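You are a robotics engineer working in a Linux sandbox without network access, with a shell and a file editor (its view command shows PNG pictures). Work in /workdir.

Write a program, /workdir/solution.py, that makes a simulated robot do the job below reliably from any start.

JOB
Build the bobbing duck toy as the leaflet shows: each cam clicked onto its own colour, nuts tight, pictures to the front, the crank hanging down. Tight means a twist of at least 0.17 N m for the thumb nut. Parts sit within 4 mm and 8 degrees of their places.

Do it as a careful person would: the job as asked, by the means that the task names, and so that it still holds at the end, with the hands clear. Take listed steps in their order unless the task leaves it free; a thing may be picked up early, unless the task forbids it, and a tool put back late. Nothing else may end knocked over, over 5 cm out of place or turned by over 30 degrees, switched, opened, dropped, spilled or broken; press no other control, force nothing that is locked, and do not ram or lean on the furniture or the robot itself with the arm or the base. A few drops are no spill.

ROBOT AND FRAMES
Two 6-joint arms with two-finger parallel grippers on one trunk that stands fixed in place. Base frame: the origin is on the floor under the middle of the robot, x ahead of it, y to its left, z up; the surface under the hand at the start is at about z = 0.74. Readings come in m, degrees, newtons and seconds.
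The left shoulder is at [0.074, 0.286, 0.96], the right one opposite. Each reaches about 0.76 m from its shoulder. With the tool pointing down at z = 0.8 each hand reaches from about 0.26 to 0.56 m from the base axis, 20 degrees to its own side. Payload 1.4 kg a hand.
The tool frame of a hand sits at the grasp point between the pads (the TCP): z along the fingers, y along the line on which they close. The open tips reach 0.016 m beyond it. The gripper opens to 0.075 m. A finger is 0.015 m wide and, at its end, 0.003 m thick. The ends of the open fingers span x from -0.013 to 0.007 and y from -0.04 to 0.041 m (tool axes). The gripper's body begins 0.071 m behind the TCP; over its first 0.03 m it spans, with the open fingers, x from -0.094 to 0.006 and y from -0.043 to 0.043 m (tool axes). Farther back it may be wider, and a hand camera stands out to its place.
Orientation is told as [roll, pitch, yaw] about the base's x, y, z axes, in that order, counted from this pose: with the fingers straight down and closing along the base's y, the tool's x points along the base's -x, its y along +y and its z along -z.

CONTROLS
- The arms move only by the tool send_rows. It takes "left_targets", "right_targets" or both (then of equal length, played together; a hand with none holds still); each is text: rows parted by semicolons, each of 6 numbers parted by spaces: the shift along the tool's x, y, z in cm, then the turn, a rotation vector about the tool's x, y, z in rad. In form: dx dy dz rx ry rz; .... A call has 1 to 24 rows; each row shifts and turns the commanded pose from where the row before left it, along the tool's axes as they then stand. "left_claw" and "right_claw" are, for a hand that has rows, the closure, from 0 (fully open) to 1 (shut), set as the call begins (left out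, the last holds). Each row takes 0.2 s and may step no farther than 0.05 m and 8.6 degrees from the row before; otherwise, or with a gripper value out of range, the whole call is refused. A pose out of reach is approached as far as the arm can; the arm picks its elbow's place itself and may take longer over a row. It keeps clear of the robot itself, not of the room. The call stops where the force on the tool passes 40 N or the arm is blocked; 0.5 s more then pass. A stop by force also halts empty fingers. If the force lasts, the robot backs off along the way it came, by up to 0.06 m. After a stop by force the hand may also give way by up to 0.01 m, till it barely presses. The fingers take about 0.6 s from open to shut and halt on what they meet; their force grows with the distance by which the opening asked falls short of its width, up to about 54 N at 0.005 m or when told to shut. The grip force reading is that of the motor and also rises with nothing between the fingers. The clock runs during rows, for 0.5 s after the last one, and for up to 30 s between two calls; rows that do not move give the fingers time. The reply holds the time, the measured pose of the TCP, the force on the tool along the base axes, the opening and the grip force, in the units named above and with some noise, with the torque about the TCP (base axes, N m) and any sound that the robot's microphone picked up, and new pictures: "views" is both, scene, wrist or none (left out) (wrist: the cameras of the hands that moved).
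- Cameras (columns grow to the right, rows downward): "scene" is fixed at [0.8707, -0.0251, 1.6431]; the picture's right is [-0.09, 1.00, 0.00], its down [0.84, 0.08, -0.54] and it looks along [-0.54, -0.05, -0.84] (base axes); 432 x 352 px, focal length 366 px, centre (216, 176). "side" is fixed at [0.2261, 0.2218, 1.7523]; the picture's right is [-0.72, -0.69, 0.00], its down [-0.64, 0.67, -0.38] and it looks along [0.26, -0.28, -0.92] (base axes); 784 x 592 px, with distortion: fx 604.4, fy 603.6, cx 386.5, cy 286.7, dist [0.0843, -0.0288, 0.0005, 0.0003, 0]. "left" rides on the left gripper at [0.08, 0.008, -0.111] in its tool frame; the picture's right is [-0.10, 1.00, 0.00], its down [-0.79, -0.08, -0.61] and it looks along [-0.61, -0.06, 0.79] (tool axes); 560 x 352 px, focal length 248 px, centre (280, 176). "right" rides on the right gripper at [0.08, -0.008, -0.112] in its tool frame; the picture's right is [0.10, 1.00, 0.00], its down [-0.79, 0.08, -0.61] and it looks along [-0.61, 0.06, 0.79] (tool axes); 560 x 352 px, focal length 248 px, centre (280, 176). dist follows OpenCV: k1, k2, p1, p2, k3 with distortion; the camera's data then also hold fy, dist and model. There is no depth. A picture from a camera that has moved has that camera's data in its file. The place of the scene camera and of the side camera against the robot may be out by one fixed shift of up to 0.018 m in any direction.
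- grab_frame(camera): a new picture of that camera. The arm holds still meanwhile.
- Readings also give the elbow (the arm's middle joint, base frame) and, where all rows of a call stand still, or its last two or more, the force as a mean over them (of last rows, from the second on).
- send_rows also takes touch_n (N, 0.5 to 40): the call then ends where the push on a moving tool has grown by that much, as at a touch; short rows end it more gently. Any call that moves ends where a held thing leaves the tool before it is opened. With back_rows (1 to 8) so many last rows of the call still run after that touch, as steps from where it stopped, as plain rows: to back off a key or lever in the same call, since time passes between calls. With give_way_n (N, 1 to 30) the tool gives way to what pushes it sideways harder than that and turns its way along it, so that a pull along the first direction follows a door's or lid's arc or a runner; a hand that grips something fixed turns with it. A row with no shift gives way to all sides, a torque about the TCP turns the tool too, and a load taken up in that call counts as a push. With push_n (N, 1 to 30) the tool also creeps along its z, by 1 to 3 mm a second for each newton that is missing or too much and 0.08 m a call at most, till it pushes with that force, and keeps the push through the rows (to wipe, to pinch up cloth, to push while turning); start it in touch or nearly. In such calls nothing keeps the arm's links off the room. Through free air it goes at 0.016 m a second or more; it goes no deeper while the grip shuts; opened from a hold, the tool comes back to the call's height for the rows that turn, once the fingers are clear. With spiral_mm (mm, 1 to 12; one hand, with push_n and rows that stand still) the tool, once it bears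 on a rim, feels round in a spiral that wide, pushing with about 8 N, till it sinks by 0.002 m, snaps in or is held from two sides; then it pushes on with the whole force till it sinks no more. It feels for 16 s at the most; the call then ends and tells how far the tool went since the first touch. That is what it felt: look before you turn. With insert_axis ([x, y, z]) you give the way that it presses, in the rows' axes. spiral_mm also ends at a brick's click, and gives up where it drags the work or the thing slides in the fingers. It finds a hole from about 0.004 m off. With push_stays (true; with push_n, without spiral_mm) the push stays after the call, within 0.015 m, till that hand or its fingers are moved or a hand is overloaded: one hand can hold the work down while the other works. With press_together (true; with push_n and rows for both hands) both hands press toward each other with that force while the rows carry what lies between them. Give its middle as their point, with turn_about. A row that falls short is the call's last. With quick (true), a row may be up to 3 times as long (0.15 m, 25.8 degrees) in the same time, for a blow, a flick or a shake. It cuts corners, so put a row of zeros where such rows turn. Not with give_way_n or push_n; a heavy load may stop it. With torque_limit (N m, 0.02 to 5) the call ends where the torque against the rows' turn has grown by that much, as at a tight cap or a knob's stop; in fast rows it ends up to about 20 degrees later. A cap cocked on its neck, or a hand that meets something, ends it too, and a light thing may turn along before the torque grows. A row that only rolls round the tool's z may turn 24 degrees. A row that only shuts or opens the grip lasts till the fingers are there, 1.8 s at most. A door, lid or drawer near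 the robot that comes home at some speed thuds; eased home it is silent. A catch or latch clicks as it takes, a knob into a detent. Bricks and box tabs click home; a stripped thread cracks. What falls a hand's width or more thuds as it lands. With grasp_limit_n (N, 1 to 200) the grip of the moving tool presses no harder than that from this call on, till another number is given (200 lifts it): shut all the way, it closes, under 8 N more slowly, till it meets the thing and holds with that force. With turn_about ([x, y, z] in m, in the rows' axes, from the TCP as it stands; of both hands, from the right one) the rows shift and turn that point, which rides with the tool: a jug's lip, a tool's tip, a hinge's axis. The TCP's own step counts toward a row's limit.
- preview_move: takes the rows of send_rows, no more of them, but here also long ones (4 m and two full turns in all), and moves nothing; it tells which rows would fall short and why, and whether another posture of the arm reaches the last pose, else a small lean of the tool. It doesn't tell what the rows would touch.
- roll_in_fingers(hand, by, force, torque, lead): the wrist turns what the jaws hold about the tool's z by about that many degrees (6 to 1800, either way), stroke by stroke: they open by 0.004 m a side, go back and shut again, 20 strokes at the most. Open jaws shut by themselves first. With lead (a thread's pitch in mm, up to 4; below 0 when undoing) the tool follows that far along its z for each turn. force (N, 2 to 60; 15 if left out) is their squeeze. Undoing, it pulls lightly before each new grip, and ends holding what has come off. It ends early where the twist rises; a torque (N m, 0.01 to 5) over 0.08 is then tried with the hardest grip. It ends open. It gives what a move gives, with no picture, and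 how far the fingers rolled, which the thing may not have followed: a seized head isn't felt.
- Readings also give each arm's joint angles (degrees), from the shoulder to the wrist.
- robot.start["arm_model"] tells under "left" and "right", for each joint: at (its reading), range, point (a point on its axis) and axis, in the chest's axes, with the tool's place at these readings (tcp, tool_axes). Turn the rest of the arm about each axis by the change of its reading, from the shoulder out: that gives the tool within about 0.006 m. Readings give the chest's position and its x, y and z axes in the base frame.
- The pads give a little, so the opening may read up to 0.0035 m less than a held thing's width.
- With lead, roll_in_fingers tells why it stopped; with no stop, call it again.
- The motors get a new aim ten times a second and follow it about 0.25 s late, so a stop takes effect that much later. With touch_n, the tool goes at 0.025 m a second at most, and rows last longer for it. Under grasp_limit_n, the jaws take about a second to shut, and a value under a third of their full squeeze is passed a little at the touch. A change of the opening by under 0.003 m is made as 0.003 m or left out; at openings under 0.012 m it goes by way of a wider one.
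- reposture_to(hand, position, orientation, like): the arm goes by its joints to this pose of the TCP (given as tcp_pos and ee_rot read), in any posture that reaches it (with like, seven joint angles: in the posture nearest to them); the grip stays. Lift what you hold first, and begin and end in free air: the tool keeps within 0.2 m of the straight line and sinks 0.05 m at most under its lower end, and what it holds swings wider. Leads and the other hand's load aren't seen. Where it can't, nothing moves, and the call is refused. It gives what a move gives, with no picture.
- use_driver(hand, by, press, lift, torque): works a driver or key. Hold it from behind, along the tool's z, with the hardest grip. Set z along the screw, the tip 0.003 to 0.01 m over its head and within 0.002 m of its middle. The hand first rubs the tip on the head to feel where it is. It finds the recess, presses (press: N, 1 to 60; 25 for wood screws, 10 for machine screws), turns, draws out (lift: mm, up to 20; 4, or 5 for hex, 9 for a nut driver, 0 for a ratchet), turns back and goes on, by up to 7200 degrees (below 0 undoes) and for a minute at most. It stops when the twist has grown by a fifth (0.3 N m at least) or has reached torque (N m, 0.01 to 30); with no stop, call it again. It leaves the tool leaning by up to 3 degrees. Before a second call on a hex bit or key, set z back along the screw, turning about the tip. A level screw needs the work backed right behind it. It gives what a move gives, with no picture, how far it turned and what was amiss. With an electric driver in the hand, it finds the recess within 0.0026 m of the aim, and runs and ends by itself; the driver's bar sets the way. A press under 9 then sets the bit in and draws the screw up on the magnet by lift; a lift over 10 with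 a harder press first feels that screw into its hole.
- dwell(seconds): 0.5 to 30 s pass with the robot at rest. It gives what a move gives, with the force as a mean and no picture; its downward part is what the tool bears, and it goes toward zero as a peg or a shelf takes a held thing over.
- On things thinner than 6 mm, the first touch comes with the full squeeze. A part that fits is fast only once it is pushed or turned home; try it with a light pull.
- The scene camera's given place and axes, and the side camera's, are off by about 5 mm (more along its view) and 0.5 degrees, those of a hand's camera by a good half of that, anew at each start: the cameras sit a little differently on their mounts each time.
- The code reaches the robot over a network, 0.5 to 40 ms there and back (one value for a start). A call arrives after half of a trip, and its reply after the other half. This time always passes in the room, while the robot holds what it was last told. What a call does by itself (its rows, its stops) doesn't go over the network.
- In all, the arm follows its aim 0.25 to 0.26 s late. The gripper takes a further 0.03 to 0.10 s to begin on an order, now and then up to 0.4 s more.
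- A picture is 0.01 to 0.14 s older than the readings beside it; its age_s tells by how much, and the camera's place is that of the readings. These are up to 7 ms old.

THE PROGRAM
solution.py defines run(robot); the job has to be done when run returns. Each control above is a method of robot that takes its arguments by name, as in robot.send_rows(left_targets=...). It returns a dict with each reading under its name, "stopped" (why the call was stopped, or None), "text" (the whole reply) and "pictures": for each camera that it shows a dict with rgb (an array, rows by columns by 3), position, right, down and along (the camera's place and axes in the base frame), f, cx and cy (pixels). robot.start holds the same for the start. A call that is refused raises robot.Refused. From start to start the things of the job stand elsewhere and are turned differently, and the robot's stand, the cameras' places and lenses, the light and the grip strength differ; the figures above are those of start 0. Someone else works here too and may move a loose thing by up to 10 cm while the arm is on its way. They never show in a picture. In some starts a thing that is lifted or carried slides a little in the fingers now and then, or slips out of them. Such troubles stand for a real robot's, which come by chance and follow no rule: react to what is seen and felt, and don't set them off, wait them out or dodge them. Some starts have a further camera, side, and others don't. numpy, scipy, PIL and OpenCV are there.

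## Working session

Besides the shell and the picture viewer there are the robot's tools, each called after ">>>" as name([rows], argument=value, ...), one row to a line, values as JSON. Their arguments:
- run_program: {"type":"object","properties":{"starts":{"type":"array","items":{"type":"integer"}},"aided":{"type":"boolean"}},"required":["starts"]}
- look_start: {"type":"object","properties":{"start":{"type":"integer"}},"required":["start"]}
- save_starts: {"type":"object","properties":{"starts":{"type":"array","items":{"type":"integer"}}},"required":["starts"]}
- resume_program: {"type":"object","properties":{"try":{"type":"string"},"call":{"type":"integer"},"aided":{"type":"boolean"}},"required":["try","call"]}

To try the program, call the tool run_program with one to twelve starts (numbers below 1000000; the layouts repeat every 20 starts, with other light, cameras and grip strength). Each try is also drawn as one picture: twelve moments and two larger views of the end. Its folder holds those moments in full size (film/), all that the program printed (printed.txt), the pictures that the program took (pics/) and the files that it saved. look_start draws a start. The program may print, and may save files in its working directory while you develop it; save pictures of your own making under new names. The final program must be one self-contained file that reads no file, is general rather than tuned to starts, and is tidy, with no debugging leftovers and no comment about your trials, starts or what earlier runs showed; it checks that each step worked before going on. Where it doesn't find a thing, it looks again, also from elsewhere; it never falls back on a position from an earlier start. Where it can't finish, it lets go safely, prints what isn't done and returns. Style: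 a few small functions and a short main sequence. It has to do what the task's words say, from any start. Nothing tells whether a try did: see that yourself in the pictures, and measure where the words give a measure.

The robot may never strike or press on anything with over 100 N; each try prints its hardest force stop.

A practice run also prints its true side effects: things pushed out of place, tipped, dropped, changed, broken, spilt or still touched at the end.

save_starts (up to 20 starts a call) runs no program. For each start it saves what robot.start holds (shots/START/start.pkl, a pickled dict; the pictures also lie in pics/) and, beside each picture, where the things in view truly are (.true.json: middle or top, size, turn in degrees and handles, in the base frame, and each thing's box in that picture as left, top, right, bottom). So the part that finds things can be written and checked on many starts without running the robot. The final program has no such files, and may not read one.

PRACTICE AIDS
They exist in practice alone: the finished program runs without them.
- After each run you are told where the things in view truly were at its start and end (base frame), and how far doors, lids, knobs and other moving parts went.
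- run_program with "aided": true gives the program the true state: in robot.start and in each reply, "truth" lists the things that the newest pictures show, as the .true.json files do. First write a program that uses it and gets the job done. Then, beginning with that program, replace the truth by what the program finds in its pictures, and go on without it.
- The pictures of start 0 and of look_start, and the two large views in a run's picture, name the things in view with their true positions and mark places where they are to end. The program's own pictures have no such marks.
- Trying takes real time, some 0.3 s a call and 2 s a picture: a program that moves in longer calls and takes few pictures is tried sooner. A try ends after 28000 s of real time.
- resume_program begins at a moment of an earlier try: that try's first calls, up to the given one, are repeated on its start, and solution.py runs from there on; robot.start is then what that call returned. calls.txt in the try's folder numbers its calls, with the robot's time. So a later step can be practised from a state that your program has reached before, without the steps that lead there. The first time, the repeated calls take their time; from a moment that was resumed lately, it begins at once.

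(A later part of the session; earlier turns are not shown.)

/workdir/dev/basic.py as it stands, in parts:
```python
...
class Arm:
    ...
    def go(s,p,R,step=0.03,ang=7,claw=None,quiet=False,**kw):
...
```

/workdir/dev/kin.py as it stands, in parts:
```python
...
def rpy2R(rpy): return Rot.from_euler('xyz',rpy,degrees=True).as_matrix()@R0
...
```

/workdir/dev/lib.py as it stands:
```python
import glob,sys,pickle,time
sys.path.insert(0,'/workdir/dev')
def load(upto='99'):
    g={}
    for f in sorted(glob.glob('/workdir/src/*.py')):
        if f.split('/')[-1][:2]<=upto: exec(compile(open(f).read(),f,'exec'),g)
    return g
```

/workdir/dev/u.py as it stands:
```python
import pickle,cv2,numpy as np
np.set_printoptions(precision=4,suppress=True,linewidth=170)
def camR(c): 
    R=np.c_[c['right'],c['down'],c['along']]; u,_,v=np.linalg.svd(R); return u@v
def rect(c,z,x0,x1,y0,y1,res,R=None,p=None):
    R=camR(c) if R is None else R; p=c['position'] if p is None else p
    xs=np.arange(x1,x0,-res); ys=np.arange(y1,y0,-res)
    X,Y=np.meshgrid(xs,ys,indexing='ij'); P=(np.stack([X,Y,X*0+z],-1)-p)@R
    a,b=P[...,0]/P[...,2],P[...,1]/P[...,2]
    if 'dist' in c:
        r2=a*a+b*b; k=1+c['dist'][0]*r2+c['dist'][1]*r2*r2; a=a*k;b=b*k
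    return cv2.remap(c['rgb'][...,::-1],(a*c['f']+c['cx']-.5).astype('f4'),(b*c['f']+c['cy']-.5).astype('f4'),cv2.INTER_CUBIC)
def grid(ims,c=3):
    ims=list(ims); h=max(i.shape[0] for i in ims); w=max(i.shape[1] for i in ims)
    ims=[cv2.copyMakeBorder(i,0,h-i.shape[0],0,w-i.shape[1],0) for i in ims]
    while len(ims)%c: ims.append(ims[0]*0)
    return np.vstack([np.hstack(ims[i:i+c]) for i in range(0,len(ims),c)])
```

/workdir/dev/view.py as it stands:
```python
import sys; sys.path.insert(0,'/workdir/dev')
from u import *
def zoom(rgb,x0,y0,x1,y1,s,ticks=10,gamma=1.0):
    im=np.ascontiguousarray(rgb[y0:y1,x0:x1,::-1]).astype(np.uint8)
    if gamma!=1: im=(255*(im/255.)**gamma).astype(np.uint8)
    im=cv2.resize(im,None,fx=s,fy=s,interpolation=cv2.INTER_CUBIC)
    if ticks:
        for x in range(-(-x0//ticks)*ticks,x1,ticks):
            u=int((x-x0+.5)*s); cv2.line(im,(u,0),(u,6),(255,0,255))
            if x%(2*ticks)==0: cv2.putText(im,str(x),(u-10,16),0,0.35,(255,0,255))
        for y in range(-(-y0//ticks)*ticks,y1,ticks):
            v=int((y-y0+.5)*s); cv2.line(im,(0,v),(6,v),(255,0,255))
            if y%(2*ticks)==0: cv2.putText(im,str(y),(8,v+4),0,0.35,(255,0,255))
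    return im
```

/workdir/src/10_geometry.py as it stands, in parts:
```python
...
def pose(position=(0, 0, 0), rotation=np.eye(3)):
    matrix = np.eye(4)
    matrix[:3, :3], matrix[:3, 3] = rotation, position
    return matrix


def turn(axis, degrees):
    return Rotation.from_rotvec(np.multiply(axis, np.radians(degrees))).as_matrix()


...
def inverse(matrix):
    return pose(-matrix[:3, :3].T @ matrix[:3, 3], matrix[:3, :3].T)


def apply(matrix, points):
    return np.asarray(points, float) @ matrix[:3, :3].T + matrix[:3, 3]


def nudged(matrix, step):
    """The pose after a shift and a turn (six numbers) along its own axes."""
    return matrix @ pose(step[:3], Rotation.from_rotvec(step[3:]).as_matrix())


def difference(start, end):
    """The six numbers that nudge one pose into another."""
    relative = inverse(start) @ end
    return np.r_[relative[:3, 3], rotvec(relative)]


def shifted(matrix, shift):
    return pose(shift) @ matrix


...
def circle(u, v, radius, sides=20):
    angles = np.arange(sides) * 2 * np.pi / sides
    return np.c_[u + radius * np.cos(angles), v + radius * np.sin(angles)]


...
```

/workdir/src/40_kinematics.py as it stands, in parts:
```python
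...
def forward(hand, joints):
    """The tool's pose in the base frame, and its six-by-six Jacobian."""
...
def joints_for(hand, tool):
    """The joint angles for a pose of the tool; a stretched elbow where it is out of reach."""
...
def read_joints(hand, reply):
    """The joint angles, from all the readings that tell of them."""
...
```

```bash
cd /workdir/dev; cat > t.py <<'E'
from u import *
np.set_printoptions(precision=2)
log=pickle.load(open('/workdir/runs/007_start0/rec.pkl','rb'))
A=np.array(log['ramp'])
im=np.full((600,1500,3),255,np.uint8)
for j in range(6):
    ox,oy=250+500*(j%3),150+300*(j//3); s=110/abs(A[:,j]).max()
    cv2.line(im,(ox-200,oy),(ox+200,oy),(200,200,200));cv2.line(im,(ox,oy-140),(ox,oy+140),(200,200,200))
    pts=np.c_[ox+A[:,j]*s*2,oy-A[:,6+j]*s].astype(int); cv2.polylines(im,[pts],False,(255,0,0))
    for p in pts: cv2.circle(im,tuple(p),2,(0,0,255),-1)
    cv2.putText(im,f'j{j} range +-{abs(A[:,j]).max():.1f}',(ox-200,oy-120),0,.5,0)
cv2.imwrite('../tmp/m.png',im)
for k,v in log.items():
    v=np.array(v); e=v[:,6:12]-v[:,:6]
    if k=='still': print(e)
    elif k[0]=='step': print(k,e[2::2].mean(0),e[3::2].mean(0),e[2::2].std(0))
    elif k!='ramp': print(k,e.mean(0),e.std(0),v[1,-1]-v[0,-1])
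E
python3 t.py
```

```text
[[-0.37 -0.49 -0.09 -0.09 -0.02 -0.05]
 [-0.37 -0.46 -0.08 -0.07  0.01 -0.05]
 [-0.37 -0.45 -0.07 -0.08  0.01 -0.05]
 [-0.36 -0.45 -0.06 -0.08  0.01 -0.01]
 [-0.37 -0.47 -0.03 -0.06  0.01 -0.  ]
 [-0.37 -0.46 -0.02 -0.06  0.01 -0.  ]]
a [-0.03  0.14  0.16 -0.12  0.08 -0.  ] [0.08 0.1  0.16 0.09 0.09 0.06] 3.3999999999999915
b [ 0.06  0.2   0.   -0.05  0.01 -0.13] [0.09 0.15 0.18 0.11 0.05 0.12] 4.900000000000006
c [-0.02  0.24  0.12 -0.13  0.05 -0.16] [0.06 0.12 0.13 0.18 0.11 0.1 ] 5.0
d [ 0.06  0.24  0.15 -0.11  0.05 -0.11] [0.05 0.16 0.21 0.19 0.06 0.09] 5.400000000000006
('step', 0.5) [-0.08 -0.32  0.48 -0.38 -0.21 -0.17] [ 0.05  0.45 -0.19 -0.16  0.07  0.02] [0.08 0.01 0.12 0.12 0.07 0.04]
('step', 1) [-0.15 -0.55  0.69 -0.36 -0.06 -0.36] [ 0.15  0.8  -0.31 -0.07  0.42  0.16] [0.03 0.03 0.04 0.04 0.04 0.09]
('step', 2) [-0.27 -0.32  0.38 -0.36 -0.13 -0.27] [ 0.29  0.96 -0.55  0.06  0.39  0.32] [0.01 0.16 0.18 0.09 0.14 0.09]
('step', 4) [-0.2  -0.35  0.53 -0.58 -0.26 -0.34] [ 0.14  1.02 -0.58  0.06  0.57  0.33] [0.09 0.04 0.16 0.16 0.11 0.05]
```

View /workdir/tmp/m.png

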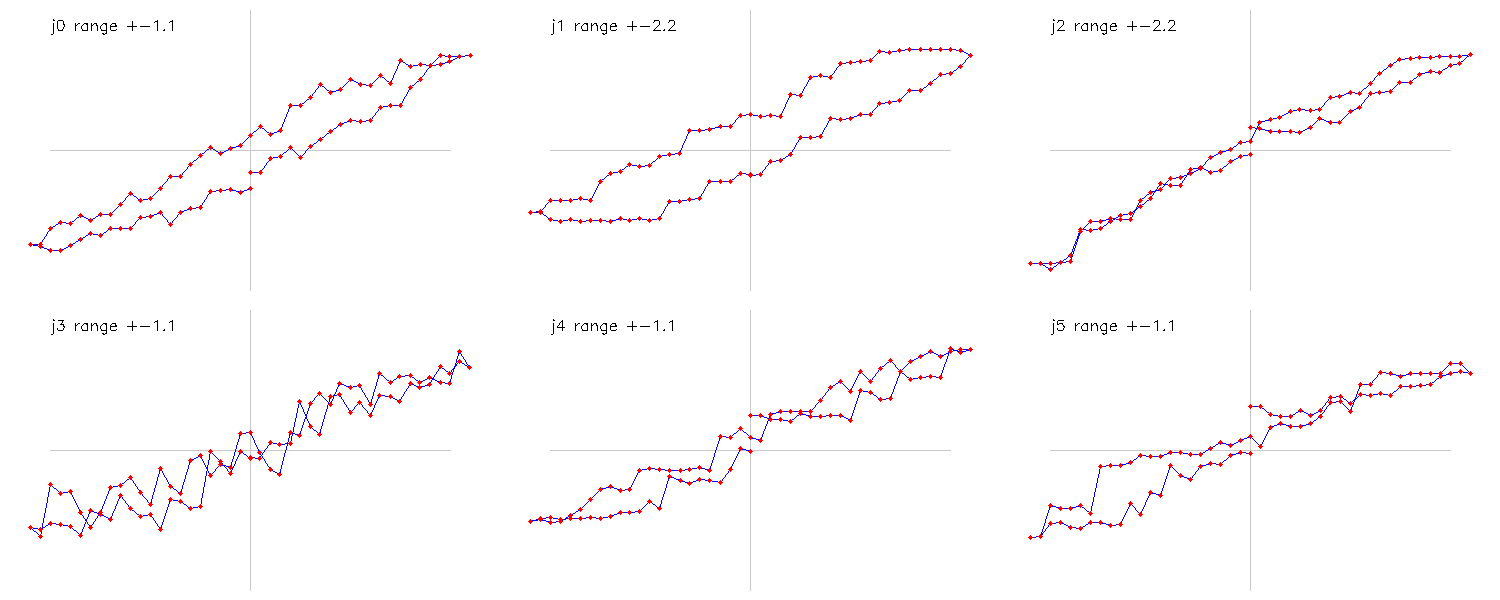

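```bash
cd /workdir/dev; cat > t.py <<'E'
from lib import *
globals().update(load('40'))
from u import *
np.set_printoptions(precision=2)
log=pickle.load(open('/workdir/runs/007_start0/rec.pkl','rb'))
A=np.concatenate([np.array(v) for v in log.values()])
q0=joints_for('right',pose((410,-120,930),turn(Y,-15)@POINTING_DOWN))
J=forward('right',q0)[1]; J[:3]/=1000
tau=A[:,12:18]@J; e=np.radians(A[:,:6]-A[:,6:12])
for j in range(6):
    c=np.polyfit(e[:,j],tau[:,j],1); print(j,c,np.std(tau[:,j]-np.polyval(c,e[:,j])).round(3))
P,cams=pickle.load(open('cal1.pkl','rb'))
rec=pickle.load(open('/workdir/runs/004_start0/rec.pkl','rb'))
from scipy.optimize import least_squares
for h in ('right','left'):
    D=[]
    for i,T in cams.items():
        if rec[i][0]!=h or i in(0,16,17,18,19): continue
        l,c=rec[i][1:]; q=read_joints(h,l); Tt,J=forward(h,q)
        M=inverse(Tt)@pose(c['position']*1000,camR(c))
        w=apply(Tt,[-30,0,-120])
        g=np.array([0,-(Tt[:3,3]-w)@[0,0,0]+J[2,1]*0.7+np.cross(J[3:,1],w-Tt[:3,3])[2]*.7,J[2,2]+np.cross(J[3:,2],w-Tt[:3,3])[2],J[2,3]+np.cross(J[3:,3],w-Tt[:3,3])[2],J[2,4]+np.cross(J[3:,4],w-Tt[:3,3])[2],J[2,5]+np.cross(J[3:,5],w-Tt[:3,3])[2]])/100
        D.append((i,q,M,shifted(T,[409,-40,749]),g))
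    M0=D[0][2]
    def res(x,mode):
        out=[]
        for i,q,M,T,g in D:
            dq=x[:6]+(x[12:18]*g if mode>0 else 0)+(x[18:24]*np.sin(q)+x[24:30]*np.cos(q) if mode>1 else 0)
            Tt=forward(h,q+np.radians(dq))[0]
            d=difference(Tt,T@inverse(nudged(M0,x[6:12]*[1,1,1,.0175,.0175,.0175])))
            out.append(d*[1,1,1,200,200,200])
        return np.r_[np.ravel(out),x*0.1]
    for mode in (0,1,2):
        s=least_squares(res,np.zeros(30),args=(mode,)); r=s.fun[:-30].reshape(-1,6)/[1,1,1,3.5,3.5,3.5]
        print(h,mode,'rms',np.sqrt((r**2).mean(0)),'off',s.x[:6],'mount',s.x[6:12],'flex',s.x[12:18])
E
python3 t.py
```

```text
0 [-23.08  -0.01] 0.228
1 [-9.5  0.1] 0.404
2 [-89.11   0.11] 0.716
3 [36.73  0.03] 0.575
4 [-14.33  -0.02] 0.093
5 [3.72 0.01] 0.058
right 0 rms [1.09 1.59 0.73 0.33 0.28 0.16] off [-1.02 -0.18  0.62 -0.46  2.62  0.78] mount [ 1.01 -0.03 -0.79 -0.38 -0.06  0.67] flex [0. 0. 0. 0. 0. 0.]
right 1 rms [1.   1.44 0.7  0.33 0.16 0.14] off [-0.97 -0.66  0.55 -0.2   2.63  0.84] mount [ 1.   -0.87  0.79 -0.51 -0.14  0.77] flex [ 0.   -0.09 -0.03 -0.58  2.55  0.38]
right 2 rms [1.   1.22 0.63 0.33 0.16 0.16] off [-1.81 -0.97  0.92 -1.02  4.    1.  ] mount [ 1.41 -0.75 -0.58 -0.37 -0.18  0.89] flex [ 0.   -0.05  0.06 -0.7   1.4  -0.15]
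left 0 rms [0.97 0.79 1.11 0.17 0.24 0.1 ] off [-0.08 -0.5   1.05 -1.43 -0.14 -0.96] mount [-0.26 -3.64 -2.61 -0.38  0.43 -0.86] flex [0. 0. 0. 0. 0. 0.]
left 1 rms [0.61 0.62 0.81 0.16 0.15 0.11] off [-0.14 -2.32  2.71 -1.25 -0.01 -0.8 ] mount [-0.08 -4.36 -0.53 -0.29  0.29 -0.85] flex [ 0.   -0.5   0.61 -0.97  0.62  0.43]
left 2 rms [0.34 0.51 0.65 0.15 0.17 0.09] off [ 0.58 -0.42  0.33 -0.48  0.72 -0.56] mount [ 0.   -4.69 -0.74 -0.14  0.2  -0.71] flex [-0.    0.6  -0.26 -0.61 -0.55  0.2 ]
```

```bash
cd /workdir
cat > solution.py <<'E'
import sys
sys.path.insert(0,'/workdir/dev')
from basic import *
def run(robot):
    out=sys.stdout; sys.stdout=open('log.txt','w')
    L=Arm(robot,'left');R=Arm(robot,'right')
    rec=[]
    def snap(A,tag,cam=None):
        g=robot.grab_frame(camera=cam or A.h)
        rec.append((tag,cam or A.h,{k:v for k,v in A.last.items() if k!='pictures'},g['pictures'][cam or A.h]))
    R.go([0.33,-0.2,0.95],rpy2R([0,0,0]))
    L.go([0.33,0.2,0.95],rpy2R([0,0,0]))
    L.go([0.36,0.06,1.03],rpy2R([0,-70,-90]))
    for p,rpy,c in [([0.34,-0.06,0.90],[0,0,0],1),([0.34,-0.04,0.90],[0,0,0],1),([0.34,-0.05,0.90],[0,0,-40],0),([0.36,-0.08,0.90],[0,0,-85],0),([0.36,-0.08,0.90],[0,0,-85],1),([0.36,-0.15,0.90],[0,0,0],0),([0.36,-0.13,0.90],[0,0,90],0),([0.36,-0.13,0.90],[0,0,90],1)]:
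        R.go(p,rpy2R(rpy),claw=c); R.go(R.p,R.R); snap(R,'other','left'); snap(R,'side','side')
    pickle.dump(rec,open('rec.pkl','wb'))
    sys.stdout=out
E
```

```text
(no output)
```

>>> run_program(starts=[1])

```text
start 1: the program ran to its end; ended at 27 s after 35 calls; force stops 0; side effects: none; picture: runs/008_start1/film.png
truly, at the start (base frame, m): side cheek middle [0.534, 0.36, 0.792], turned -90.0 degrees; side cheek middle [0.534, 0.26, 0.792], turned -90.0 degrees; crankshaft middle [0.529, 0.039, 0.778], turned -90.0 degrees; pond deck middle [0.274, 0.04, 0.757], turned -90.0 degrees; push rod middle [0.534, -0.17, 0.789], turned -90.0 degrees; rod duck middle [0.368, -0.175, 0.765], turned -112.0 degrees; push rod middle [0.534, -0.23, 0.789], turned -90.0 degrees; rod duck middle [0.391, -0.231, 0.765], turned 156.0 degrees; push rod middle [0.534, -0.29, 0.789], turned -90.0 degrees; rod duck middle [0.36, -0.292, 0.765], turned 6.0 degrees; teal wave crest middle [0.399, 0.33, 0.767], turned -90.0 degrees; blue wave crest middle [0.464, 0.33, 0.772], turned -90.0 degrees; bulrush middle [0.329, 0.375, 0.793], turned -90.0 degrees; bulrush middle [0.329, 0.245, 0.793], turned -90.0 degrees; card frog middle [0.329, 0.31, 0.774], turned -90.0 degrees; red cam middle [0.459, -0.295, 0.765], turned -90.0 degrees
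truly, at the end (base frame, m): side cheek middle [0.534, 0.36, 0.792], turned -90.0 degrees; side cheek middle [0.534, 0.26, 0.792], turned -90.0 degrees; crankshaft middle [0.529, 0.039, 0.778], turned -90.0 degrees; pond deck middle [0.274, 0.04, 0.757], turned -90.0 degrees; push rod middle [0.534, -0.17, 0.789], turned -90.0 degrees; rod duck middle [0.368, -0.175, 0.765], turned -112.0 degrees; push rod middle [0.534, -0.23, 0.789], turned -90.0 degrees; rod duck middle [0.391, -0.231, 0.765], turned 156.0 degrees; push rod middle [0.534, -0.29, 0.789], turned -90.0 degrees; rod duck middle [0.36, -0.292, 0.765], turned 6.0 degrees; teal wave crest middle [0.399, 0.33, 0.767], turned -90.0 degrees; blue wave crest middle [0.464, 0.33, 0.772], turned -90.0 degrees; bulrush middle [0.329, 0.375, 0.793], turned -90.0 degrees; bulrush middle [0.329, 0.245, 0.793], turned -90.0 degrees; card frog middle [0.329, 0.31, 0.774], turned -90.0 degrees; red cam middle [0.459, -0.295, 0.765], turned -90.0 degrees
```

```bash
cd /workdir/dev; cat > t.py <<'E'
from view import *
rec=pickle.load(open('/workdir/runs/008_start1/rec.pkl','rb'))
ims=[zoom(r[3]['rgb'],100,0,460,240,1.2,20,0.6) for r in rec if r[0]=='other']
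cv2.imwrite('../tmp/m.png',grid(ims,4))
E
python3 t.py; cut -c1-150 ../runs/008_start1/log.txt | head -5
```

```text
right t 1.4 cmd [ 0.33 -0.2   0.95] [0. 0. 0.] err mm [ 0.6  2.5 -0.9] [-0.2, 0.6, 0.0] F [3.0, 1.1, 0.3] 0.0749 None [18.0, 13.7, 0.0, 96.4, 70.5, 90
left t 2.1 cmd [0.33 0.2  0.95] [0. 0. 0.] err mm [ 0.3  0.9 -2.7] [-0.1, 0.8, -0.3] F [3.6, -0.3, 1.9] 0.0749 None [17.3, 13.6, 0.0, 96.9, 70.2, 89.6
left t 5.8 cmd [0.36 0.06 1.03] [ -0. -70. -90.] err mm [-2.7  1.  -2.2] [-1.2, -69.8, -88.5] F [-4.2, 0.9, -1.9] 0.0749 None [18.3, -0.9, 0.0, 114.1,
right t 7.3 cmd [ 0.34 -0.06  0.9 ] [0. 0. 0.] err mm [-3.6 -2.3  1.4] [0.0, 0.4, 0.1] F [-3.1, -2.9, -0.9] 0.0 None [36.5, 30.1, 0.0, 84.4, 65.8, 89.
right t 8.1 cmd [ 0.34 -0.06  0.9 ] [0. 0. 0.] err mm [-3.5 -1.7  1.5] [0.0, 0.3, 0.1] F [-2.2, -2.2, 0.7] 0.0 None [36.5, 30.2, 0.0, 84.3, 65.8, 89.8
```

View /workdir/tmp/m.png

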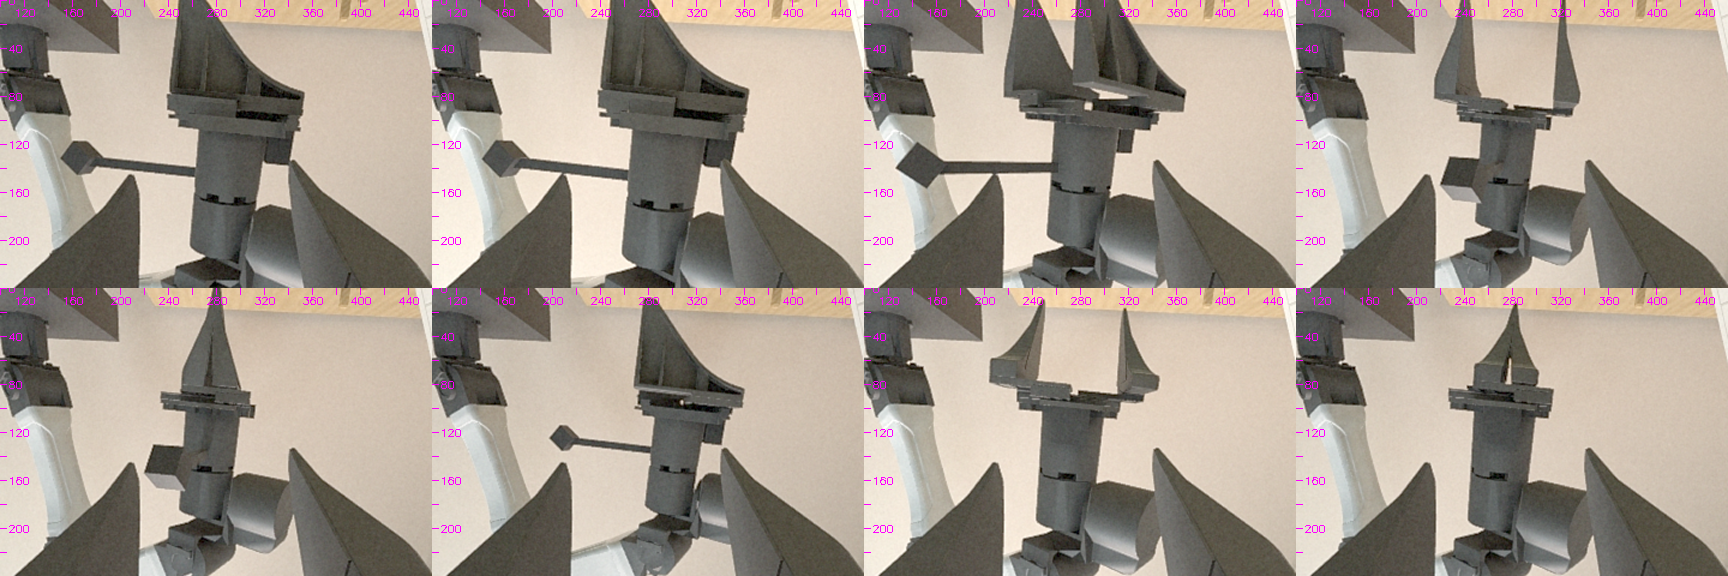

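```bash
cd /workdir; ls; ls src dev runs tmp | head -100; wc -l src/* dev/*.py
```

```text
dev
pics
runs
shots
solution.py
src
start0
tmp
dev:
__pycache__
ba.py
basic.py
cal1.pkl
calib0.py
calib1.py
kin.py
lib.py
t.py
u.py
view.py

runs:
002_start0
003_start0
004_start0
005_start0
006_start0
007_start0
008_start1

src:
00_head.py
10_geometry.py
30_vision.py
31_edges.py
40_kinematics.py

tmp:
m.png
m2.png
mont.py
   11 src/00_head.py
  104 src/10_geometry.py
  102 src/30_vision.py
  140 src/31_edges.py
   65 src/40_kinematics.py
   46 dev/ba.py
   25 dev/basic.py
   82 dev/calib0.py
   25 dev/calib1.py
   37 dev/kin.py
    7 dev/lib.py
    4 dev/t.py
   17 dev/u.py
   14 dev/view.py
  679 total
```

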